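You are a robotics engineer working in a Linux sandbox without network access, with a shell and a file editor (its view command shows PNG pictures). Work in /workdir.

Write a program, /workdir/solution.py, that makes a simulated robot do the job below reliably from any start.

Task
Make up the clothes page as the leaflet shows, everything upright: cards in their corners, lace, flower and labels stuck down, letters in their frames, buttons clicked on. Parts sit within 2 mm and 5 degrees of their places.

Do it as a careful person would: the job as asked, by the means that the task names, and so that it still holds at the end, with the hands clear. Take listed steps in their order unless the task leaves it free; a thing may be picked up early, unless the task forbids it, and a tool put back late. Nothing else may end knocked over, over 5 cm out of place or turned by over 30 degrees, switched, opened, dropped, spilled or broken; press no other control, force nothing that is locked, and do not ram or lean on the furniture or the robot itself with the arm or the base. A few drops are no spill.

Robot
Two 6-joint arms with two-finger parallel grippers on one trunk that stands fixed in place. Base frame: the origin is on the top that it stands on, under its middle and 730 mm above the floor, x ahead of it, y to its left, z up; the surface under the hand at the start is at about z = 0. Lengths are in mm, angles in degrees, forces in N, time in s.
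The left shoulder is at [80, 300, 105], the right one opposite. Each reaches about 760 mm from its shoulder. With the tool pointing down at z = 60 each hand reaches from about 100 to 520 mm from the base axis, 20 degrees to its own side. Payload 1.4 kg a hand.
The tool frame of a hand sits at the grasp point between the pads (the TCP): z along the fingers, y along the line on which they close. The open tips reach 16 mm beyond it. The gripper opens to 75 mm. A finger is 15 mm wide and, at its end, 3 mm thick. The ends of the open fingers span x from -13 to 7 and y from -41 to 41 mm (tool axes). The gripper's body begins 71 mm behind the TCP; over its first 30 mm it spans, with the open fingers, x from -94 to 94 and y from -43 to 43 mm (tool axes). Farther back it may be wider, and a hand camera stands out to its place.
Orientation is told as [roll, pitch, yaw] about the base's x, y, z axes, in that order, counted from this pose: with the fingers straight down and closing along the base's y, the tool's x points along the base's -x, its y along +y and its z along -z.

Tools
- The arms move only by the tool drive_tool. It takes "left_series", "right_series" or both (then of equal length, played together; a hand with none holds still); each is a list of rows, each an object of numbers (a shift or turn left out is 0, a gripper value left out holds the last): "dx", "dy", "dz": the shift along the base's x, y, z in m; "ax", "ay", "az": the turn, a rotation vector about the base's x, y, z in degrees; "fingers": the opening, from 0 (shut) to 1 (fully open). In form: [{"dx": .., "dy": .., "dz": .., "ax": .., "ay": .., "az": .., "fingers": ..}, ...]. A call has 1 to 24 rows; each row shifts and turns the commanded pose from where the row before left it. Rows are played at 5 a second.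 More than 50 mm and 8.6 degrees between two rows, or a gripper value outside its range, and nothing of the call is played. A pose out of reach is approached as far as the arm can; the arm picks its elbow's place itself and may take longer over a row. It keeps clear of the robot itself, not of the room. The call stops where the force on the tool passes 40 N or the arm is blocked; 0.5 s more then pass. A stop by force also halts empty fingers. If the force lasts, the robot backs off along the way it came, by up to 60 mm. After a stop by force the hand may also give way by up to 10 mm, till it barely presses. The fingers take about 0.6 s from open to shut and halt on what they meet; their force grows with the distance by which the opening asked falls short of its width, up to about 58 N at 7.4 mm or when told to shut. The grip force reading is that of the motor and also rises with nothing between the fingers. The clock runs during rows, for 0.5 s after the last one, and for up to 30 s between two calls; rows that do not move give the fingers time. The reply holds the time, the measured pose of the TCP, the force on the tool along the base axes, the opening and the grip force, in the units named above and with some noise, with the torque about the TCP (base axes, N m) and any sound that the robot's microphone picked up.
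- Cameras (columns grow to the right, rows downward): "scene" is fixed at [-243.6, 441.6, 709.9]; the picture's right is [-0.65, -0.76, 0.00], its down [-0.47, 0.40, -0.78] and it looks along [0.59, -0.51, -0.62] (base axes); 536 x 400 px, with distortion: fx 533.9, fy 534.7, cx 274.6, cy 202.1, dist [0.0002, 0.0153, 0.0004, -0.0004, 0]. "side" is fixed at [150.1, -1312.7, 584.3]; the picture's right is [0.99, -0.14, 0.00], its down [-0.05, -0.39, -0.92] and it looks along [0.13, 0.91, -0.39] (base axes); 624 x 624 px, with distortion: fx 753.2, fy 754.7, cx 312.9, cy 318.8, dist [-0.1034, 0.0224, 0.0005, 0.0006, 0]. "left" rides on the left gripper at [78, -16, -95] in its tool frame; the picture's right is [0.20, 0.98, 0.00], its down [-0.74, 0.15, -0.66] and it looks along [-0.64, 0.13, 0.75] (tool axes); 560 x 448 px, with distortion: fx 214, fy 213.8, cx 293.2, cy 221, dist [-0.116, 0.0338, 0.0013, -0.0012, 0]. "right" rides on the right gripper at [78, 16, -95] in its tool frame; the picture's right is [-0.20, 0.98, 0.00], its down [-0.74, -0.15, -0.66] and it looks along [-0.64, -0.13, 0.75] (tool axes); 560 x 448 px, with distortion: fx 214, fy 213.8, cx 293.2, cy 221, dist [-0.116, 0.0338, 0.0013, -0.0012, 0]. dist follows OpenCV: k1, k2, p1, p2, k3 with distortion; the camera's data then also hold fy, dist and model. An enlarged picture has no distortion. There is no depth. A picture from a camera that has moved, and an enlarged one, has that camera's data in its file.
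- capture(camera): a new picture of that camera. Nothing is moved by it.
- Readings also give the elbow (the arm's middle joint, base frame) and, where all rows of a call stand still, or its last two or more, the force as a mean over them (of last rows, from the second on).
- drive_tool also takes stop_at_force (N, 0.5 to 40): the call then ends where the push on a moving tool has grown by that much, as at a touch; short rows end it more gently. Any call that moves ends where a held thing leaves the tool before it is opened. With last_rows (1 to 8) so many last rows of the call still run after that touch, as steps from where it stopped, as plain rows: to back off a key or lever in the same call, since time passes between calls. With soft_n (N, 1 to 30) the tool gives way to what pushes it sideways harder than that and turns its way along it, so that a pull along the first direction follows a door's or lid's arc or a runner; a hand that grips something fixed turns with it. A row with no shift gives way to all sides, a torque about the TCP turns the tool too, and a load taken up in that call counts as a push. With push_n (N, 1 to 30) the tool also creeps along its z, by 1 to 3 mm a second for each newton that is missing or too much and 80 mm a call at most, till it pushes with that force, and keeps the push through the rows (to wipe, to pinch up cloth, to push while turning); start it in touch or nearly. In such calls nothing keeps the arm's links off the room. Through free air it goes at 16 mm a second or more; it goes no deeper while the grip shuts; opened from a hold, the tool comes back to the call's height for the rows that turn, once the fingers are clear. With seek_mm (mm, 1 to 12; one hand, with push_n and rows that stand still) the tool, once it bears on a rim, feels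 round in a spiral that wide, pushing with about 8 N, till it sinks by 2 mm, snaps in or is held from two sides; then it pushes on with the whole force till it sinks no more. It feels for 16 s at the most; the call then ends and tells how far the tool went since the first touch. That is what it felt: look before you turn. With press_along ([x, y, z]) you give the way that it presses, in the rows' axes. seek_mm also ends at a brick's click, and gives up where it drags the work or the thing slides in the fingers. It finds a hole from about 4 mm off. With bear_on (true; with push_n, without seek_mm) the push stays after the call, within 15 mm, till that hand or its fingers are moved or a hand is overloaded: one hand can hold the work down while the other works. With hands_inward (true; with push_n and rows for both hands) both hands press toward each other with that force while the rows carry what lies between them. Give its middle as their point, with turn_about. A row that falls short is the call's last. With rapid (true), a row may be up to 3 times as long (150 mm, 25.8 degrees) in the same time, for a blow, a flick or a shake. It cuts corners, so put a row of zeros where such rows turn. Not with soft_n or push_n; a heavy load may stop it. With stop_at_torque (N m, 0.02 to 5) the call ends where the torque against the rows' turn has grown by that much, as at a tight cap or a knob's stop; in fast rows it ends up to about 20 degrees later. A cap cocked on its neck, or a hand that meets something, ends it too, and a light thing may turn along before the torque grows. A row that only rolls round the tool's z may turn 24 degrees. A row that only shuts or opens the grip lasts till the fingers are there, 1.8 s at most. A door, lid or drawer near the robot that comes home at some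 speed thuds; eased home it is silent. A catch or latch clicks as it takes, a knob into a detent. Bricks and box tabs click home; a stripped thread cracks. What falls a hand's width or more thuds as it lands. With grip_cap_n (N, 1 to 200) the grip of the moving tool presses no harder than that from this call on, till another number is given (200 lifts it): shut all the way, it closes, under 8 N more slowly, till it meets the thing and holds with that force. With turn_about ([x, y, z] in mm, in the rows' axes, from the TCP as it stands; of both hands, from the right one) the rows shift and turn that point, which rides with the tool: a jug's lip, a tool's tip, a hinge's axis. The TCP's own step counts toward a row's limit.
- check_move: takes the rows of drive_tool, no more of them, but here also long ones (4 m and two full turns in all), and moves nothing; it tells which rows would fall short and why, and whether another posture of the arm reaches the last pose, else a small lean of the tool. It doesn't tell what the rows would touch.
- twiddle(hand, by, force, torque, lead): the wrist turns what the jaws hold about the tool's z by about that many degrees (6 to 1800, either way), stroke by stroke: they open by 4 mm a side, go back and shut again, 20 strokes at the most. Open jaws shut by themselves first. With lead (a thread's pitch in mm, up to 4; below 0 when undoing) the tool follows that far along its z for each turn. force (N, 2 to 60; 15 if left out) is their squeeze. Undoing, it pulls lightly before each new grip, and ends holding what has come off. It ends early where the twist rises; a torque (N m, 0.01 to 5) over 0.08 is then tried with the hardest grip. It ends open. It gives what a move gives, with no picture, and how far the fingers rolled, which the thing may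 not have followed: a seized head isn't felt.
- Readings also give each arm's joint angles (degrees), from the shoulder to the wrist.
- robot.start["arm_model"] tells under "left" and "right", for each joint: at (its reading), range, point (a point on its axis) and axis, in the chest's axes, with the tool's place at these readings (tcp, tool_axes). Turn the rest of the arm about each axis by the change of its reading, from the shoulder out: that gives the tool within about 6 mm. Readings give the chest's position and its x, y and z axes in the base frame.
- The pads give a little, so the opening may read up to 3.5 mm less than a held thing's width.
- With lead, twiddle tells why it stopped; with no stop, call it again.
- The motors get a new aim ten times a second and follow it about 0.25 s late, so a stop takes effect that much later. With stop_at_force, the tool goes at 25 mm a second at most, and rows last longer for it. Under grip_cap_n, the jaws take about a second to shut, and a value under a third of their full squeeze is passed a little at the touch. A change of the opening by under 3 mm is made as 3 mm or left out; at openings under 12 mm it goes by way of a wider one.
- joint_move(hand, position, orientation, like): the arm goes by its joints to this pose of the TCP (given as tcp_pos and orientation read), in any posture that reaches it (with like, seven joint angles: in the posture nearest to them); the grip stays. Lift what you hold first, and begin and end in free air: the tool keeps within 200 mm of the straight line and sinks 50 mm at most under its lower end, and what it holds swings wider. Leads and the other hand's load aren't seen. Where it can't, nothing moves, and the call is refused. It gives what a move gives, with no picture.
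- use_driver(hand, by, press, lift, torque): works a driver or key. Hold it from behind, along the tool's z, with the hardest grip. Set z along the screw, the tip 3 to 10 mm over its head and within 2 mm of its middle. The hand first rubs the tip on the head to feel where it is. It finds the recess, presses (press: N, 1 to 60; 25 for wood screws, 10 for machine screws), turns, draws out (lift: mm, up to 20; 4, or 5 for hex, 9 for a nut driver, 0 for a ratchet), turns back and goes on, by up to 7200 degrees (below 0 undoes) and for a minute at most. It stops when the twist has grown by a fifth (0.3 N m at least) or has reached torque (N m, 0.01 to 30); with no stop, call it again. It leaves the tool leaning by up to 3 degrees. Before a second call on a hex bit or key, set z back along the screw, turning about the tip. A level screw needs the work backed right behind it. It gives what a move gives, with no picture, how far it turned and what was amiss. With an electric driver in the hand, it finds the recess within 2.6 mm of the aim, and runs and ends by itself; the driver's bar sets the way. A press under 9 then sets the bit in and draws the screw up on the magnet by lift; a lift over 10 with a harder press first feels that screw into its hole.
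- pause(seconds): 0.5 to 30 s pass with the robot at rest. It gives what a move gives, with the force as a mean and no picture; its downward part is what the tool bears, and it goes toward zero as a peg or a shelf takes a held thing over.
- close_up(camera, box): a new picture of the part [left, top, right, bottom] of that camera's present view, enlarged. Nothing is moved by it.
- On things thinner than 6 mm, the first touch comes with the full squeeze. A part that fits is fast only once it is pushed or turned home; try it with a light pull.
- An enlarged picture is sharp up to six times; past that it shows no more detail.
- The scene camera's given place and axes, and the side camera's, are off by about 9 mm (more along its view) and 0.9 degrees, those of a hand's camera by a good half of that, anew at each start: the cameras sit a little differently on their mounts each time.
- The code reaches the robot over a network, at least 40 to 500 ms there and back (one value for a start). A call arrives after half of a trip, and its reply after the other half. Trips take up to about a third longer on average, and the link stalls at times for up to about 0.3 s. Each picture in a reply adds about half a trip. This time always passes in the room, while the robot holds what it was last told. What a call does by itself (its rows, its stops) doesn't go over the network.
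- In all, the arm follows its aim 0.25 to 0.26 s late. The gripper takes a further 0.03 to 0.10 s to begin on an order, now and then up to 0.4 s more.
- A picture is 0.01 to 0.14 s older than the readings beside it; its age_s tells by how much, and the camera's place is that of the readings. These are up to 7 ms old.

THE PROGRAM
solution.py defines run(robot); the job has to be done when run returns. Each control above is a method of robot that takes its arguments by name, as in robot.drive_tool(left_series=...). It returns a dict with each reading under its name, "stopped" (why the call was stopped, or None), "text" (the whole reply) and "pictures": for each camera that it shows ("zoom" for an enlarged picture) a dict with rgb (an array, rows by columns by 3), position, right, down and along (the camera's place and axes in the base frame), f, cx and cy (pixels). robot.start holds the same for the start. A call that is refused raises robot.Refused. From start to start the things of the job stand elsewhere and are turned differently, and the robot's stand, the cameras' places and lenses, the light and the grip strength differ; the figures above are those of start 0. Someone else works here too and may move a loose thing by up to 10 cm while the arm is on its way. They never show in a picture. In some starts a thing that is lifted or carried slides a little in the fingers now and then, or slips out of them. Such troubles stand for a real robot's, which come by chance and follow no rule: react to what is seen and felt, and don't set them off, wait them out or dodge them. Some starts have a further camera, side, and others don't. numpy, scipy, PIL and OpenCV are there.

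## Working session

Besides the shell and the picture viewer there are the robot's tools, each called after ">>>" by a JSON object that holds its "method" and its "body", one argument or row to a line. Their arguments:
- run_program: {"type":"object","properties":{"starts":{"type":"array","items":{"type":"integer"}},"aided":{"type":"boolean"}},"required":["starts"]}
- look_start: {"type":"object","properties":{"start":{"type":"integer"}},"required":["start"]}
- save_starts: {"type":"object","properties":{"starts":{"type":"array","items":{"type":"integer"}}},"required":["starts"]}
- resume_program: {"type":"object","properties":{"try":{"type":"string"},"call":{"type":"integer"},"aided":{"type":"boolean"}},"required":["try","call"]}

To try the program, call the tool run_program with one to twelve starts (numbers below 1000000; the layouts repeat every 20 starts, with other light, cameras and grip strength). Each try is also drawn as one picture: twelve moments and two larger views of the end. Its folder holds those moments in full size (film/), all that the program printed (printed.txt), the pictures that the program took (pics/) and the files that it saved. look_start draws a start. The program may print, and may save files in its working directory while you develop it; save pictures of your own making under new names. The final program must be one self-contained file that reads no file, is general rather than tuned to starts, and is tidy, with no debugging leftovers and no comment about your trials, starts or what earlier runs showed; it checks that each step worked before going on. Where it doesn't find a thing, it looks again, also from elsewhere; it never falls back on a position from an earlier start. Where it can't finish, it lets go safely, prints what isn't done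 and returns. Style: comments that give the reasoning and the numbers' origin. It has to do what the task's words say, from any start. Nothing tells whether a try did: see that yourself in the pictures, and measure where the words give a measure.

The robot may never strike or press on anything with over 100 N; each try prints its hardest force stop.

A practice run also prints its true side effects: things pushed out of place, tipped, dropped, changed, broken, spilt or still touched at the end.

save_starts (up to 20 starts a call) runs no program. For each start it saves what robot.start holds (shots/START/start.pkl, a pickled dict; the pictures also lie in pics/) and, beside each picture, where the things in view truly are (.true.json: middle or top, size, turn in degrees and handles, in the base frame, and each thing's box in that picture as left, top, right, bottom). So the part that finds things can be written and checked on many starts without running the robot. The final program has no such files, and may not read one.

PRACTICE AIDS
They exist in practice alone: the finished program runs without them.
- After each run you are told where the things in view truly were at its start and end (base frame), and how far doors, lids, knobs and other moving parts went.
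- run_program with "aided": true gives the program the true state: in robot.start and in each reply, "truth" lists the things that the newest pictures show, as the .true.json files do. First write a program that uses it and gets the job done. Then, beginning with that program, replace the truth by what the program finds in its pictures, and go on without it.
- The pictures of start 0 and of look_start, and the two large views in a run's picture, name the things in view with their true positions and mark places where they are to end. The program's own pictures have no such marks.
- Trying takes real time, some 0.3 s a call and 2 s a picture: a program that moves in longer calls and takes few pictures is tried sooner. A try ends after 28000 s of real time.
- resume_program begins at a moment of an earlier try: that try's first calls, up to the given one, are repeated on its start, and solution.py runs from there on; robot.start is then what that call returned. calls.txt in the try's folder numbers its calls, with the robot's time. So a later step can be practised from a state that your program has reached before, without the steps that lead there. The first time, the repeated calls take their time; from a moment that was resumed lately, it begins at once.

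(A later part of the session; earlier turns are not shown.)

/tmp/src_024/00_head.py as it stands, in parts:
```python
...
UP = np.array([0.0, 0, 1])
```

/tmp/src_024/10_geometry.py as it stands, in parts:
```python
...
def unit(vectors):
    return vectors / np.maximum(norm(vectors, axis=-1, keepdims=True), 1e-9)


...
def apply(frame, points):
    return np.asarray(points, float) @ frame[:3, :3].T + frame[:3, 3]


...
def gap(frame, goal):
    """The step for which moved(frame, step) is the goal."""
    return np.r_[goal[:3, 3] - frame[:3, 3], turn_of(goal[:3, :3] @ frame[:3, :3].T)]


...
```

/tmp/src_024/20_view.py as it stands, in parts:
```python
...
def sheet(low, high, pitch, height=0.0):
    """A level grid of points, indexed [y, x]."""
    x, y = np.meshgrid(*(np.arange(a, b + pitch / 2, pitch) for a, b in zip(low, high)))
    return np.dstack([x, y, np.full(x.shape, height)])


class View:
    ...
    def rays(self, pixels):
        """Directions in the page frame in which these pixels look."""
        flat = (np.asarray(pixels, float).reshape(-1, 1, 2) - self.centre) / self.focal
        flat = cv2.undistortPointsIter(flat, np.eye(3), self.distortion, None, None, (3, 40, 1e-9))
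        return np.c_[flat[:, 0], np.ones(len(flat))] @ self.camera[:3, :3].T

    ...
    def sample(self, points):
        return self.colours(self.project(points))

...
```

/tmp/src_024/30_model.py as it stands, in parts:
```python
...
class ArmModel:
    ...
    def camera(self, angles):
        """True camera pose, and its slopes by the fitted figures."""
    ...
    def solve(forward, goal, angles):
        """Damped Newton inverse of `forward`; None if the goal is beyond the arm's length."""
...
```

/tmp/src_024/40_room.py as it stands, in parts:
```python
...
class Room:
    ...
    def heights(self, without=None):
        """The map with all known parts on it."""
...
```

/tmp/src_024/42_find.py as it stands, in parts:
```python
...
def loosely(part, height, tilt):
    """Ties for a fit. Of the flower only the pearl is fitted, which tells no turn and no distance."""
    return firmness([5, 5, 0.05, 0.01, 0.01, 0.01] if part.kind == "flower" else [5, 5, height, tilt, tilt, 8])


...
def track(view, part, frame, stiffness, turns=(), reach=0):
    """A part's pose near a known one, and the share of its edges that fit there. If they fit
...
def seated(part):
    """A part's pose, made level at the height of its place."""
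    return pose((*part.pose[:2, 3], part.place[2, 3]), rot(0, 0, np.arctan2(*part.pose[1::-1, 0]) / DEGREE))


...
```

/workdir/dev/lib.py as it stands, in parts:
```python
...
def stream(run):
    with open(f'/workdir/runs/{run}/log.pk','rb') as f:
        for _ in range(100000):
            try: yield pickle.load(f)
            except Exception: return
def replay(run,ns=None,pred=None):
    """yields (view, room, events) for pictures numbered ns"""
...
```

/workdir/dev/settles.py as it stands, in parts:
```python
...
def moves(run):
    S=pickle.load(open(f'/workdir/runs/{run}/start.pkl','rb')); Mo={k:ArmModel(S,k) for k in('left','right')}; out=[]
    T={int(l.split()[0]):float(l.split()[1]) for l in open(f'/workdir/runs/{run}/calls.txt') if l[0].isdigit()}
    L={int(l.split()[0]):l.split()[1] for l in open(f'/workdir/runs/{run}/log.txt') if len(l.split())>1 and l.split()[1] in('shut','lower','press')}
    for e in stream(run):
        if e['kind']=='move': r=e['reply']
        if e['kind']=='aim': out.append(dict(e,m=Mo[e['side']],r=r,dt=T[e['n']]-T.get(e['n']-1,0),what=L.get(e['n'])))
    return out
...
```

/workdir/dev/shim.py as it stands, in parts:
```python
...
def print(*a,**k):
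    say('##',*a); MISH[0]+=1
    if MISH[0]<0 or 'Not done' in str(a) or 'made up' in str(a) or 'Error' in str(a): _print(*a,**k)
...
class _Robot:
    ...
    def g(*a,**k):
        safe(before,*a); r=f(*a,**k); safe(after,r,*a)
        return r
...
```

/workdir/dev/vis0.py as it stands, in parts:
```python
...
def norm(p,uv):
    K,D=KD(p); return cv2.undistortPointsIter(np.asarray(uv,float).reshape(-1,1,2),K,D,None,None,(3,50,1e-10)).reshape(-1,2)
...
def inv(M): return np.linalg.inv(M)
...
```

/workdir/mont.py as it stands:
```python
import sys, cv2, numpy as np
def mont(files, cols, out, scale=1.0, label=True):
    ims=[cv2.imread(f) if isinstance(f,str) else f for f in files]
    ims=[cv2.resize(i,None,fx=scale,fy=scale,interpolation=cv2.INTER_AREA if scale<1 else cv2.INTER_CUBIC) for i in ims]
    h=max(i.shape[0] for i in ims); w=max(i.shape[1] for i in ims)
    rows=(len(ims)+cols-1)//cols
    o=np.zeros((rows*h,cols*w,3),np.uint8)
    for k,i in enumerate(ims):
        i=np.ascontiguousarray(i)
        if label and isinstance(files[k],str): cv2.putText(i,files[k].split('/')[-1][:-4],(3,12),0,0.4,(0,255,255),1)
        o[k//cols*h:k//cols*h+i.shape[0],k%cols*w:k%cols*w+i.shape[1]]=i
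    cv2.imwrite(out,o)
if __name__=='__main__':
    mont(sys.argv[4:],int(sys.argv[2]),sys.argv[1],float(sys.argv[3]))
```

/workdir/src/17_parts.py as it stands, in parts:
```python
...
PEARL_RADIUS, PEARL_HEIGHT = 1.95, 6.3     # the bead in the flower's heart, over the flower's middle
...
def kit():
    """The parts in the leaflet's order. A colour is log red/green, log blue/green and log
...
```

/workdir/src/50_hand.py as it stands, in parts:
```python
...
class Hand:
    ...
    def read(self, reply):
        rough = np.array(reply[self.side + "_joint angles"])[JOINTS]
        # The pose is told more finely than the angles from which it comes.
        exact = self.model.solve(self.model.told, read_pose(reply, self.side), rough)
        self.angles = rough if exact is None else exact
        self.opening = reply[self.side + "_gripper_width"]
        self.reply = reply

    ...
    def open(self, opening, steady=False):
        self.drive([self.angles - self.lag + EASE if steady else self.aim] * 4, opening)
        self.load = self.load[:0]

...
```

```bash
cd /workdir; cat > dev/final.py <<'E'
# errors of flat parts at each check (replayed); -v lists them
exec(open('/workdir/dev/lib.py').read())
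K={p.name:p for p in kit()}; R=collections.defaultdict(list); np.set_printoptions(precision=1 if '-v' in sys.argv else 2)
for run in [os.path.basename(d) for a in sys.argv[1:] for d in sorted(glob.glob(f'/workdir/runs/{a}*'))]:
    seq=collections.defaultdict(dict); n=0
    for e in stream(run):
        if e['kind']=='track':
            p=K[e['part']]
            if p.tumbles or abs(e['args'][1][2,2]-loosely(p,.1,.3)[2,2])>1e-6 or norm(gap(p.place,e['out'])[:3])>4 or e['share']<.65: continue
            if e['share']>=seq[p.name].get(e['n'],(0,))[0]: seq[p.name][e['n']]=(e['share'],gap(p.place,e['out']))
    last={n:list(s.values())[-1][1][:2] for n,s in seq.items()}
    for n,s in seq.items():
        p=K[n]; b=p.base; b=b.base if b and b.base else b; L=[g[:2] for _,g in s.values()]
        if '-v' in sys.argv: print(run[-2:],n[:5],*[f'{g[0]:.1f},{g[1]:.1f}'+(f'/{g[3]:.1f}' if p.kind=='card' else '') for sh,g in s.values()],end=' | ')
        R[n if p.kind=='card' else p.kind].append(np.r_[L[max(-len(L),-3 if b else -2)],L[-1],L[-1]-(last.get(b.name,0) if b else 0)])
    if '-v' in sys.argv: print()
for k,a in R.items():
    a=np.array(a); q=lambda x:np.percentile(norm(x,axis=1),(50,90,100))
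    print(f'{k:12s}',len(a),'mean',a[:,2:4].mean(0),'laid',q(a[:,:2]),'end',q(a[:,2:4]),'rel',q(a[:,4:]),'shift',q(a[:,2:4]-a[:,:2]))
E
timeout 550 python dev/final.py 025 -v
```

```text
63 flora -0.4,0.1/-1.3 -0.1,-0.1/-0.0 | 63 brand -0.7,-0.2/-1.8 -0.4,-0.3/-2.2 | 63 lace -0.1,0.4 0.0,0.3 0.1,0.3 | 63 flowe 0.3,0.2 0.7,0.2 0.5,0.3 | 63 grey  -0.1,-1.1 0.2,-0.2 0.6,-0.2 0.5,-0.3 | 63 red l -1.2,-0.2 -1.1,-0.2 -1.2,-0.1 | 63 black -0.7,-0.1 -0.8,-0.1 -0.8,-0.2 | 
68 flora -0.4,0.4/0.2 -0.3,-0.2/-1.5 | 68 brand -0.6,-0.1/-1.5 0.4,0.1/-2.0 | 68 lace -0.5,-0.1 -0.0,-0.3 -0.4,-0.5 | 68 flowe 1.4,0.8 1.3,0.3 0.8,0.6 0.7,0.3 -0.4,0.4 0.1,0.5 0.1,0.5 | 68 grey  -1.1,0.1 -0.7,-0.1 -0.4,0.0 0.0,0.0 | 68 red l -0.7,-0.4 -0.4,-0.3 -0.3,-0.3 | 68 black -0.8,0.4 -0.7,0.2 -0.7,0.2 | 
69 flora 0.5,0.6/-1.5 0.5,0.1/-1.8 | 69 brand 0.4,0.1/0.0 0.4,0.8/-2.0 | 69 lace 0.2,0.5 0.1,0.1 0.2,0.1 | 69 flowe 0.5,0.3 0.7,0.2 0.8,0.3 | 69 grey  -0.4,0.1 -0.3,0.3 -0.2,0.8 | 69 red l -0.0,0.4 -0.0,0.5 -0.0,0.8 | 69 black -0.3,0.2 -0.3,0.4 -0.3,0.3 | 
70 flora -0.2,0.0/-1.4 -0.4,-0.2/-1.7 | 70 brand -0.0,-0.2/-0.7 -0.5,-0.6/-0.1 | 70 lace 0.1,-0.1 0.1,-0.3 -0.2,-0.3 | 70 flowe -0.5,0.4 -0.8,0.5 -0.7,0.5 -0.8,0.3 | 70 grey  -0.9,-0.5 -0.3,0.4 -0.2,-0.1 -0.7,-0.1 | 70 red l -1.0,-0.8 0.2,-0.6 -0.1,-0.7 -0.4,-0.6 | 70 black -0.5,0.1 -0.7,0.1 -0.7,0.0 | 
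71 flora -0.4,-0.0/-1.6 -0.7,-0.4/-0.3 | 71 brand -0.8,-0.3/0.6 -0.7,-0.7/-0.0 | 71 lace -0.7,-0.4 -0.8,-0.7 -1.0,-0.7 | 71 flowe 0.5,-0.4 0.4,-0.3 0.6,-0.2 | 71 grey  -0.8,0.3 -0.3,0.2 -0.9,-0.1 | 71 red l -0.7,-0.0 -0.9,-0.3 -1.4,-0.1 | 71 black -0.4,0.1 -0.8,0.1 -0.8,0.1 | 
72 flora 0.5,1.0/-1.2 0.4,-0.3/-1.8 | 72 brand 0.3,0.6/-1.2 0.5,0.8/-1.7 | 72 lace 1.7,0.9 0.3,0.9 0.3,0.1 0.2,-0.3 | 72 flowe -0.9,0.9 -0.9,0.8 -0.3,1.3 0.0,1.4 -0.7,0.5 -0.8,0.3 -0.8,0.3 -0.8,0.2 | 72 grey  -0.3,0.5 -0.0,0.5 -0.1,0.7 | 72 red l -0.2,-0.1 -0.2,0.1 -0.3,0.2 | 72 black 0.2,0.3 0.2,0.4 0.2,0.4 | 
73 flora -0.4,0.6/0.4 0.2,-0.1/-0.1 | 73 brand -0.7,0.1/-1.5 0.4,-0.3/-1.8 | 73 lace 0.3,0.7 0.2,0.4 -2.0,-0.3 | 73 flowe 0.4,1.3 0.5,0.5 -0.9,1.4 -0.0,1.4 -1.9,0.6 -0.9,0.5 -1.4,0.9 -0.5,0.7 -1.9,0.7 -1.0,0.5 -1.6,0.5 -1.7,0.1 -1.3,-0.0 | 73 grey  -0.6,0.0 -0.2,-0.3 0.4,-0.2 | 73 red l -0.9,-0.0 -0.5,-0.1 -0.2,0.1 | 73 black -0.8,-0.2 -0.4,-0.1 -0.5,-0.2 | 
floral card  7 mean [-0.1 -0.2] laid [0.6 0.9 1.1] end [0.5 0.6 0.8] rel [0.5 0.6 0.8] shift [0.6 1.  1.3]
brands card  7 mean [-0. -0.] laid [0.6 0.8 0.9] end [0.8 0.9 1. ] rel [0.8 0.9 1. ] shift [0.6 1.  1.1]
lace         7 mean [-0.4 -0.2] laid [0.6 0.8 0.9] end [0.3 1.5 2.1] rel [0.3 1.2 2.2] shift [0.4 1.7 2.5]
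flower       7 mean [-0.1  0.2] laid [0.7 1.2 1.7] end [0.8 1.1 1.3] rel [0.8 1.4 1.5] shift [0.3 0.5 0.6]
label        21 mean [-0.4  0.1] laid [0.6 0.9 1.2] end [0.7 0.9 1.4] rel [0.6 0.9 1.1] shift [0.4 0.8 1. ]
```

```bash
cd /workdir && ./lg 025_start73 226 350 "track" | sed 's/dots.*//; s/slack 6.0 6.0 final//; s/skew .0 0.//; s/ F \[.*\] at/ at/' | cut -c1-100 | head -70
```

```text
 226 watch [0.2 1 6.9 0.6 -0.7 -0.1] 
 227 lower 4.9 at [9.7 27.2 18.8]
 232 id flower [10 27.1 19] 8 -> [11.5 27.3 17 0 0 0] True d8 b0
 234 MOVE flower right tilt 5 5 idx 0 0 8 0  
 239 shut 26.0 12.9
 243 watch [1.4 -0.3 33.1 -0.4 -0.2 -0.1] 
 245 watch [-1.7 -0.2 9.9 0.2 0 0.3] 
 248 watch [-1.1 1.3 6.9 0.8 0.8 0.1] 
 249 lower 4.9 at [10.3 24.6 20.4]
 254 id flower [10.2 26.6 19] 8 -> [10.1 27.4 17 0 0 0] True d11 b0
 254 MOVE flower right tilt 5 5 idx 0 1 8 0  
 263 shut 26.0 12.2
 267 watch [1 1.7 33.1 -0.3 -0.3 -0.1] 
 269 watch [-2.6 -1.4 10.2 0.4 0 0.5] 
 273 watch [-1.1 0.8 5.7 0.5 0.5 -0.1] 
 274 lower 3.7 at [12 26.7 19.1]
 280 id flower [10.3 26.3 19] 8 -> [9.1 26.6 17 0 0 0] True d12 b0
 280 MOVE flower right tilt 5 5 idx 0 1 8 0  
 288 shut 26.0 11.3
 292 watch [0.2 -1 33.1 -0.6 -0.4 0.1] 
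 294 watch [-0.9 -0.6 9.5 0.1 -0.1 -0.1] 
 297 watch [-0.9 0.7 5.7 0.6 0.6 -0.1] 
 298 lower 3.7 at [13.7 26.4 18]
 304 id flower [10.5 26 19] 8 -> [9.6 26.9 17 0 0 -0.1] True d12 b0
 304 MOVE flower right tilt 5 5 idx 0 1 8 0  
 311 shut 26.0 14.8
 315 watch [0.6 -0.7 32.7 -0.5 -0.3 -0.1] 
 317 watch [-0.8 0.7 9.3 0.1 -0.1 0.1] 
 320 watch [-0.9 0.5 4.3 0.6 0.5 0] 
 321 lower 2.3 at [11.7 26.8 19.6]
 327 id flower [10.1 26.3 19] 8 -> [9.1 26.7 17 0 0 0] True d11 b0
 327 MOVE flower right tilt 5 5 idx 0 1 8 0  
 333 shut 26.0 14.6
 337 watch [0.5 -1.4 31.8 -0.5 -0.4 0] 
 339 watch [0.4 0.4 10.6 0.2 0.1 0.2] 
 342 watch [-1.2 0.7 5.7 0.6 0.4 -0.1] 
 343 lower 3.7 at [11.1 26.5 17.4]
 348 id flower [10.1 26 18.8] 8 -> [9.4 26.5 17 0 0 -0.2] True d17 b0
```

```bash
cd /workdir; cat > /tmp/t.py <<'E'
exec(open('/workdir/dev/lib.py').read())
import re
for run in [os.path.basename(d) for a in ('022','023','025') for d in sorted(glob.glob(f'/workdir/runs/{a}*'))]:
    m=re.search(r'(\d+) PLACED flower',open(f'/workdir/runs/{run}/log.txt').read())
    if not m: continue
    n0=int(m[1]); A=[];B=[];rays=[]; F=None
    for v,room,ev in replay(run,pred=lambda c,ev:c['n']>=n0 and c['view'].get('dots',0)>7):
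        p=room.parts[5]
        if p.pose is None: continue
        F=seated(p); c=apply(F,UP*PEARL_HEIGHT); e=v.camera[:3,3]
        if not v.sample(c+sheet((-4,-4),(4,4),2))[1].all() or v.focal[0]/norm(e-c)<2.2: continue
        v.relief=room.heights(p); G,sh=track(v,p,F,loosely(p,.1,.3),np.zeros((1,3)),3)
        if sh>.7: d=unit(apply(G,UP*PEARL_HEIGHT)-e); rays.append((e,d,v.n,v.dots))
    if len(rays)<4: continue
    P=[np.eye(3)-np.outer(d,d) for e,d,*_ in rays]; x=np.linalg.solve(sum(P),sum(Q@r[0] for Q,r in zip(P,rays)))
    res=[(e+d*(23.3-e[2])/d[2]-x)[:2] for e,d,*_ in rays]
    print(run[-2:],len(rays),x-(11,26,17),'sd z',np.sqrt(np.linalg.inv(sum(P))[2,2]).round(1),'first',res[0],'d',rays[0][3],'rms',np.sqrt(np.mean([norm(Q@(r[0]-x))**2 for Q,r in zip(P,rays)])).round(2))
E
timeout 550 python /tmp/t.py; ./show 025_start73 297 348 c=2 w=480
```

```text
40 10 [-1.33  0.67  5.78] sd z 0.6 first [ 0.56 -0.35] d 29 rms 0.1
41 13 [-0.89  0.72  5.61] sd z 0.6 first [ 0.67 -0.54] d 25 rms 0.09
42 8 [0.   0.96 5.84] sd z 1.0 first [ 0.13 -0.02] d 11 rms 0.1
44 12 [-0.86  0.25  5.67] sd z 0.6 first [ 0.59 -0.46] d 27 rms 0.08
48 11 [0.61 0.67 5.77] sd z 0.5 first [ 0.56 -0.37] d 23 rms 0.1
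49 11 [ 0.38 -0.18  5.59] sd z 0.5 first [ 0.78 -0.45] d 19 rms 0.11
55 15 [-0.2   0.88  5.56] sd z 0.6 first [ 0.69 -0.63] d 17 rms 0.12
43 14 [-0.27  0.59  5.6 ] sd z 0.4 first [ 0.66 -0.45] d 29 rms 0.1
45 15 [0.77 0.39 5.6 ] sd z 0.4 first [ 0.68 -0.48] d 25 rms 0.09
47 12 [-1.1  -0.31  5.56] sd z 0.9 first [0.27 0.23] d 36 rms 0.09
50 18 [-1.13  0.01  5.71] sd z 0.4 first [ 0.58 -0.32] d 26 rms 0.1
54 9 [-1.16 -0.04  5.5 ] sd z 1.1 first [0.21 0.17] d 35 rms 0.1
57 14 [-1.29  0.14  5.73] sd z 0.5 first [ 0.52 -0.29] d 29 rms 0.1
63 7 [0.64 0.38 5.64] sd z 0.8 first [ 0.02 -0.17] d 13 rms 0.07
68 6 [0.04 0.77 5.53] sd z 1.1 first [ 0.01 -0.29] d 11 rms 0.07
70 6 [-0.9   0.91  5.32] sd z 1.0 first [ 0.1  -0.44] d 11 rms 0.1
72 5 [-0.88  0.37  6.06] sd z 1.8 first [ 0.07 -0.07] d 11 rms 0.11
```

View /workdir/v/a.png

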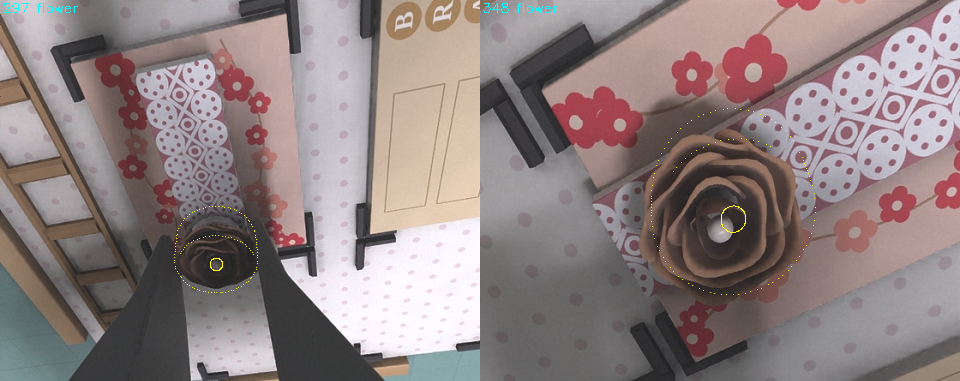

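```bash
cd /workdir && wc -l src/* && grep -n "PEARL_HEIGHT\|LOOSE_GAP" src/*.py | head -30 && cat build.sh
```

```text
    18 src/00_head.py
    85 src/10_geometry.py
    46 src/15_kit.py
   139 src/17_parts.py
   182 src/20_view.py
    36 src/22_grid.py
   152 src/25_fit.py
   168 src/30_model.py
   100 src/40_room.py
   240 src/42_find.py
    35 src/45_fingers.py
   278 src/50_hand.py
   205 src/60_plan.py
   178 src/65_move.py
   224 src/70_job.py
  2086 total
src/17_parts.py:14:PEARL_RADIUS, PEARL_HEIGHT = 1.95, 6.3     # the bead in the flower's heart, over the flower's middle
src/17_parts.py:117:            marks = np.stack([UP * PEARL_HEIGHT + PEARL_RADIUS * ring, np.cross(ring, sight), -ring], axis=1)
src/65_move.py:10:LOOSE_GAP = 2        # mm; three times the scatter of a short descent
src/65_move.py:92:            hand.lower(self.line_up(place) - LOOSE_GAP)
#!/bin/sh
# usage: build.sh [dev files...]
cat src/*.py "$@" > solution.py && python -m py_compile solution.py
```

```bash
cd /workdir && cat src/65_move.py
```

```text
# ---------------------------------------------------------------------------------------------
# One move of one part
# ---------------------------------------------------------------------------------------------

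# Newtons. Cards buckle and the flower crushes in a hard grip; a button must not slip as it is pushed on.
GRIPS = {"card": 12, "lace": 15, "flower": 12, "label": 25, "tile": 30, "button": 50}
LAST_DROP = 5.5      # mm; four times the hand's scatter in height, so that no glue touches too early
LOOSE_GAP = 2        # mm; three times the scatter of a short descent
GLUE_PRESS, CLICK_PRESSES = 9, (10, 14, 18, 22, 26, 30)


class Handling:
    def __init__(self, part, move):
        self.part, self.move, self.hand = part, move, move.hand
        self.held = None       # the part's pose in the hand frame
        self.seen = None       # the same by the last picture alone
        self.taken_at = None

    def carry_out(self):
        try:
            self.take()
            if self.move.final:
                self.put()
            else:
                self.lay(self.move.target @ self.move.grasp, foot_of(self.part, self.move.target), self.move.release)
        except Mishap:
            self.part.failed_grasps.append(self.move.index)
            self.get_clear()
            raise

    def take(self):
        hand, part, move = self.hand, self.part, self.move
        goal = move.source @ move.grasp @ move.skew
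        hand.travel(raised(goal, HOVER), move.width + 2 * move.slack)
        hand.settle(raised(goal, part.corners()[:, 2].max() + 9 - goal[2, 3]))
        seen, share = track(hand.look(WIDE_BOX, part), part, part.pose, loosely(part, 0.2, 0.3),
                            np.outer((-3, 0, 3), UP), 8)
        if share < POOR_FIT:
            raise Mishap("it is not where it was seen")
        source, part.pose = seen @ inverse(part.pose) @ move.source, seen
        if not hand.settle_within(source @ move.grasp @ move.skew, min(1.3, move.slack / 2), 0.7 if part.is_flat else 1):
            raise Mishap("the fingers do not get round it")
        part.handled = True
        hand.shut(GRIPS[part.kind])
        if not -4 < hand.opening - move.width < 2:
            raise Mishap(f"the fingers closed to {hand.opening} mm on its {move.width} mm")

        # The pads have centred and squared it, and it still lies at its known height.
        view, frame, meant = hand.look(JAWS_BOX, part), hand.frame(), inverse(move.grasp)
        guess = frame @ moved(meant, gap(meant, inverse(frame) @ source) * (1, 0, 1, 0, 1, 0))
        ties = firmness([9, 0.5, 9, 1, 9, 1], frame[:3, :3]) + loosely(part, 0.2, 3 if part.tumbles else 0.4)
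        seen, share = track(view, part, guess, ties, np.zeros((1, 3)), 3)
        self.held = inverse(frame) @ (guess if share < POOR_FIT else seen)
        self.taken_at = frame, foot_of(part, part.pose), move.slack
        hand.load, part.pose = part.corners(self.held), None
        hand.lift(HOVER)

    def holds(self):
        return self.held is not None and self.hand.opening > self.move.width - 5

    def watch(self, box=JAWS_BOX, aloft=True):
        """The held part's pose in the hand frame, by a new picture."""
        hand, part = self.hand, self.part
        if not self.holds():
            raise Mishap("it slipped out of the fingers")
        view, frame = hand.look(box, part), hand.frame()
        guess, axes = frame @ self.held, frame[:3, :3]
        free = np.repeat([1, 0.01 if part.kind == "flower" else 1], 3)
        seen, share = track(view, part, guess, firmness(free * (1, 0.5, 0.6 if part.is_flat else 0.2, 0.5, 1, 0.5), axes))
        if share < (GOOD_FIT if aloft else POOR_FIT):
            # It may have slid or swung between the pads; the farther, the clearer that has to show.
            # Size alone is no sign of that: it must have shifted by a millimetre in the picture.
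            other, more = track(view, part, guess, firmness(free * (5, 0.5, 4, 0.5, 15, 0.5), axes),
                                np.outer(range(-30, 31, 5), axes[:, 1]), 12)
            shift = norm(view.project(part.corners(other)) - view.project(part.corners(guess)), axis=1).mean()
            if shift > view.focal[0] / 100 and more - norm(gap(guess, other)) / 130 > max(FAIR_FIT, share + 0.05):
                seen, share, self.held = other, more, inverse(frame) @ other
        if share < POOR_FIT:
            raise Mishap("it can't be made out between the fingers")
        self.seen = inverse(frame) @ seen
        return self.seen

    def put(self):
        hand, part = self.hand, self.part
        place = part.target() if part.base else self.move.target
        hand.travel(raised(place @ self.move.grasp, HOVER))
        if part.base:
            # Glue takes at a light push but not under the part's own weight. So the part is let go
            # just clear of its place, and can be checked and taken up again before it is pressed down.
            hand.lower(self.line_up(place) - LOOSE_GAP)
            part.stuck = (hand.frame() @ self.seen)[2, 3] - place[2, 3] < 0.3
            self.let_go(self.move.release, steady=True)
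            return
        hand.clicks = 0
        for _ in range(3):
            if self.seat(place, self.line_up(place)):
                self.let_go(self.move.release)
                return
            hand.lift(12)
        raise Mishap("it does not go in")

    def line_up(self, place):
        """Brings the part to just over its place, from where lower() will land it. Gives its height."""
        hand, part = self.hand, self.part
        meets = 0 if part.base else STUD_HEIGHT if part.kind == "button" else RIM_HEIGHT
        hand.settle(raised(place, meets + 9) @ inverse(self.watch(WIDE_BOX)))
        held = self.watch()
        for allowed in np.linspace(0.6, 1.1, 7):
            if headroom(hand.room.heights(), place @ inverse(held), np.vstack([jaws(self.move.width), BODY])) < -0.7:
                raise Mishap("it sits so in the fingers that they would touch down first")
            hand.settle_within(moved(raised(place, meets), -LAST_DROP * hand.descent()) @ inverse(held),
                               0.45 if part.base else 0.55, 3)
            held = self.watch()
            now = hand.frame() @ held
            height = now[2, 3] - place[2, 3]
            miss = gap(moved(now, hand.descent() * (height - meets)), place)
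            if norm(miss[:2]) < allowed and (part.tumbles or abs(miss[5]) < allowed):
                return height
        raise Mishap("it can't be lined up with its place")

    def seat(self, place, height):
        """Lands the part and presses it home. Gives False if it came down on a rim or a stud."""
        hand, part = self.hand, self.part
        hand.lower(height + 4)
        resting = hand.aim
        hand.press(resting, 3)
        hand.press(resting, -2)
        part.stuck = part.kind == "button" and hand.clicks > 0
        if not part.stuck:
            held = self.watch(aloft=False)
            miss = gap(place, hand.frame() @ held)
            if norm(miss[:2]) > 1.5 or miss[2] > (2.2 if part.kind == "button" else 1.3):
                return False
        if part.kind == "button":
            part.stuck = True
            for force in CLICK_PRESSES:
                hand.press(resting, force)
                if hand.clicks:
                    break
            hand.press(resting, 0)
            part.fast = hand.clicks > 0
        return True

    def let_go(self, slack, steady=False):
        self.hand.open(self.move.width + 2 * slack, steady)
        self.part.pose, self.held = self.hand.frame() @ self.held, None
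        self.hand.lift(HOVER)

    def lay(self, goal, level, slack):
        """Sets the part down on that level, with the hand at about this pose."""
        hand = self.hand
        goal = raised(goal, level - foot_of(self.part, goal @ self.held))
        hand.travel(raised(goal, HOVER))
        # A stand is narrow; elsewhere some millimetres don't matter.
        hand.settle_within(moved(goal, -7 * hand.descent()), 4 if self.part.tumbles else 1, 3)
        hand.lower(hand.frame()[2, 3] - goal[2, 3] + 1.5)
        self.let_go(slack)

    def get_clear(self):
        """After a mishap: what is still held goes back to where it lay, and the hand rises."""
        hand, part = self.hand, self.part
        for _ in range(3):
            try:
                if self.holds() and not part.stuck:
                    hand.lift(20)
                # By now empty fingers have had the time to shut.
                if self.holds() and not part.stuck:
                    self.lay(*self.taken_at)
                elif self.held is not None:
                    self.let_go(self.move.release)
                else:
                    hand.open(max(hand.opening + 4, self.move.width + 2 * self.move.slack))
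                    hand.lift(HOVER)
                return
            except Mishap as mishap:
                print(f"{part.name}: {mishap}")
```

```bash
cd /workdir && cat src/70_job.py
```

```text
# ---------------------------------------------------------------------------------------------
# The job
# ---------------------------------------------------------------------------------------------

# Pictures of these spots from 210 mm up cover the mat and the table round it.
SURVEY = [np.array([side * x, y, MAT], float) for side in (-1, 1)
          for x, y in ((100, 140), (130, -10), (130, -150), (360, -150), (360, 0), (330, 150))]
ALL_SIDES = (0, 90, 180, 270)


@contextlib.contextmanager
def attempt(subject):
    try:
        yield
    except Mishap as mishap:
        print(f"{subject}: {mishap}")


class Job:
    def __init__(self, robot):
        self.parts = kit()
        self.room = Room(self.parts)
        self.hands = [Hand(robot, side, self.room) for side in ("right", "left")]

    def use(self, hand):
        """The arms share the page, so the one that isn't needed goes out of the way."""
        for other in self.hands:
            if other is not hand:
                other.park()
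        return hand

    def get_ready(self):
        for hand in self.hands:
            self.use(hand).calibrate()
        feet = [hand.foot() for hand in self.hands]
        # The arms' own bases, and the foot of the camera mast behind them.
        for foot in feet + [np.mean(feet, axis=0) - (0, 60)]:
            self.room.add(foot + 46 * circle(16), 110)
        # The robot counts a low beam between the bases as its trunk, and keeps the hands off it.
        self.room.add([foot + (0, y) for foot in feet for y in (-46, 46)], TABLE + 30)
        for spot in SURVEY:
            with attempt("survey"):
                hand = self.go_look(spot, 210, (0,))
                hand.look(WIDE_BOX)      # sharp enough for the grid, which teaches the arm's errors out here
                self.scan(hand, spot)

    def go_look(self, spot, height, yaws, slant=0.35):
        """Brings a camera over a spot, from one of these sides if it can be had. Gives the hand."""
        for sides in (yaws, ALL_SIDES):
            options = [(*hand.vantage(spot, height, sides, slant), hand) for hand in self.hands]
            cost, goal, hand = min(options, key=lambda option: option[0] + 12 * option[2].parked)
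            if np.isfinite(cost):
                self.use(hand).travel(goal, 12 if height > 150 else 60)
                return hand
        raise Mishap("no camera can be brought over the spot")

    def scan(self, hand, spot, afresh=False):
        """Takes a wide picture; forgets the parts that have gone and looks into what may be a missing one.
        A scan made `afresh` forgets all loose parts in view, in case one was taken for another."""
        view = hand.look()
        self.room.note(view)
        for part in self.parts:
            if part.pose is not None and not part.done and unit(view.camera[:3, 3] - part.pose[:3, 3])[2] > 0.64:
                colours, seen = view.sample(part.pose[:3, 3] + sheet((-4, -4), (4, 4), 1).reshape(-1, 3))
                gone = likeness(colours.mean(axis=0), MAT_TINT) > 0.5 and colours.std(axis=0).max() < 0.1
                if seen.all() and (gone or (afresh and norm(part.pose[:3, 3] - spot) < 120)):
                    part.pose = None
        for part, point in candidates(view, self.room, spot):
            self.identify(hand, part, point, 8 if part.tumbles else 14)

    def identify(self, hand, part, point, reach):
        """Looks for a part near a point in an enlarged picture."""
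        view = hand.look(hand.box(point, norm(part.size) / 2 + 0.8 * reach), part)
        # Its print is noted anew at each look until it is picked up, for the last look is the closest.
        is_new = part.is_flat and not part.handled
        sought = part.unlettered() if is_new else part
        part.pose = check_place(view, part)
        near_stand = not part.tumbles and (part.stand is None or norm((point - part.stand)[:2]) < part.size[0] / 2)
        # A grasp that closed on nothing may mean that it lies lower than was thought.
        for on_stand in ((True, False), (False, True))[len(part.failed_grasps) % 3 == 2] if near_stand else (False,):
            if part.pose is None:
                part.pose = recognise(view, self.room, sought, point, reach, on_stand)
                if on_stand and not part.handled and shows_whole(view, part):
                    part.stand = part.pose[:3, 3]
        # Buttons are all alike, so one may turn up under two names.
        for twin in self.parts:
            if twin.kind == part.kind == "button" and twin is not part and apart(twin.pose, part.pose) < 10:
                (part if twin.done or twin.stuck else twin).pose = None
        if part.pose is not None and part.tumbles:
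            part.top_known = find_top(view, part)
        if is_new and shows_whole(view, part):
            learn_print(view, part)
        return view

    def inspect(self, part):
        """Looks closely at where a part was last seen."""
        spot, normal = part.pose[:3, 3].copy(), part.pose[:3, 2]
        spot[2] = min(spot[2], under(self.room.heights(without=part), spot) + 10)
        # A view that misled once would do so again.
        turn = (0, 35, -35)[len(part.failed_grasps) % 3]
        if abs(normal[2]) < 0.7:
            yaw = np.arctan2(normal[0], -normal[1]) / DEGREE + turn
            hand = self.go_look(spot, 125, (yaw, yaw + 180), 0.7)
        else:
            hand = self.go_look(spot, 135, np.add(ALL_SIDES, turn))
        self.scan(hand, spot)
        if part.pose is not None and norm((part.pose[:3, 3] - spot)[:2]) < 1:
            self.identify(hand, part, spot, 8)
            if part.pose is None:
                self.scan(hand, spot)
        if part.pose is None:
            self.identify(hand, part, spot, 50)

    def locate(self, part):
        """Finds out where a part lies now, looking from more and more places if need be."""
        last = part.place[:3, 3] if part.pose is None else part.pose[:3, 3]
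        if part.pose is not None:
            self.inspect(part)
        spots = sorted([last] + SURVEY, key=lambda spot: norm(spot - last))
        for afresh, spot in itertools.product((False, True), spots):
            if part.pose is not None:
                return
            with attempt(part.name):
                self.scan(self.go_look(spot, 190, (0,) if afresh else (-60, 60)), spot, afresh)
                if part.pose is not None:
                    self.inspect(part)

    @staticmethod
    def in_place(part):
        if part.pose is None or not (part.fast and part.top_known):
            return False
        miss = gap(part.place, part.pose)
        if part.kind == "button":
            return norm(miss[:3]) < 2 and part.pose[2, 2] > np.cos(5 * DEGREE)
        if part.base:
            return norm(miss[:3]) < 2 and norm(miss[3:]) < 5
        # Corners and frames leave 0.8 mm of play; what is clearly further out sits on their rim.
        return (abs(part.corners() - part.corners(part.place)) < (1.4, 1.4, 2)).all()

    def move(self, part, aside=False):
        """Makes the part's next move. Gives False if there is none."""
        planner = Planner(self.room, self.hands, part)
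        move = planner.next_move(aside or not part.top_known)
        drag = planner.next_drag() if part.tumbles or not move else None
        if drag:
            hand, start, shift = drag
            self.use(hand).drag(start, shift)
            part.pose = moved(part.pose, shift)
        elif move:
            self.use(move.hand)
            Handling(part, move).carry_out()
        return bool(drag or move)

    def make_room(self, part):
        """Moves a tile or button that lies close to the part, or to its place, out of the way."""
        for other in self.parts:
            near = min(apart(other.pose, part.pose), apart(other.pose, part.place)) < norm(part.size) / 2 + 25
            if near and other.tumbles and not other.done and other is not part:
                self.locate(other)
                if other.pose is not None and self.move(other, aside=True):
                    return True
        return False

    @staticmethod
    def lies_within(part, allowed):
        miss = gap(part.target(), part.pose)
        return norm(miss[:3]) < allowed and norm(miss[3:]) < 2 * allowed

    def press_down(self, part):
        cost, hand, goal = Planner(self.room, self.hands, part).touches()
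        if not np.isfinite(cost):
            raise Mishap("no hand can get at its top")
        part.stuck = True
        self.use(hand).dab(goal, GLUE_PRESS)
        part.fast = True

    def place(self, part):
        """Looks and moves by turns until the part is seen in its place."""
        for allowed in np.linspace(0.7, 1.7, 9):
            with attempt(part.name):
                self.locate(part)
                part.done = self.in_place(part)
                if part.done:
                    part.pose = seated(part)
                if part.done or part.pose is None:
                    return
                part.stuck &= apart(part.pose, part.place) < (40 if part.base else 2.5)
                if part.base and not part.fast and (part.stuck or self.lies_within(part, allowed)):
                    self.press_down(part)
                elif part.stuck or not (self.move(part) or self.make_room(part)):
                    return

    def make_up(self):
        """Works through the steps in their order; what fails gets another turn at its step's end."""
        for _, parts in itertools.groupby(self.parts, lambda part: part.kind):
            for part in list(parts) * 2:
                if not part.done and (part.base is None or part.base.done):
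                    self.place(part)

    def look_over(self):
        """Strikes off whatever no longer shows in its place."""
        for x, y in SIGNS * 45:
            hand = self.go_look(np.array([x, y, 0.0]), 160, ALL_SIDES)
            view = hand.look(hand.box((x, y, 0), 70))
            for part in self.parts:
                if part.done and (part.place[0, 3] > 0, part.place[1, 3] > 0) == (x > 0, y > 0):
                    view.relief = self.room.heights(without=part)
                    part.done = check_place(view, part) is not None


def run(robot):
    job = Job(robot)
    try:
        job.get_ready()
        job.make_up()
        job.look_over()
        job.make_up()
        job.use(None)
    except (Mishap, robot.Refused) as trouble:
        print("Gave up:", trouble)
    left = [part.name for part in job.parts if not part.done]
    print("Not done: " + ", ".join(left) if left else "The page is made up.")
```

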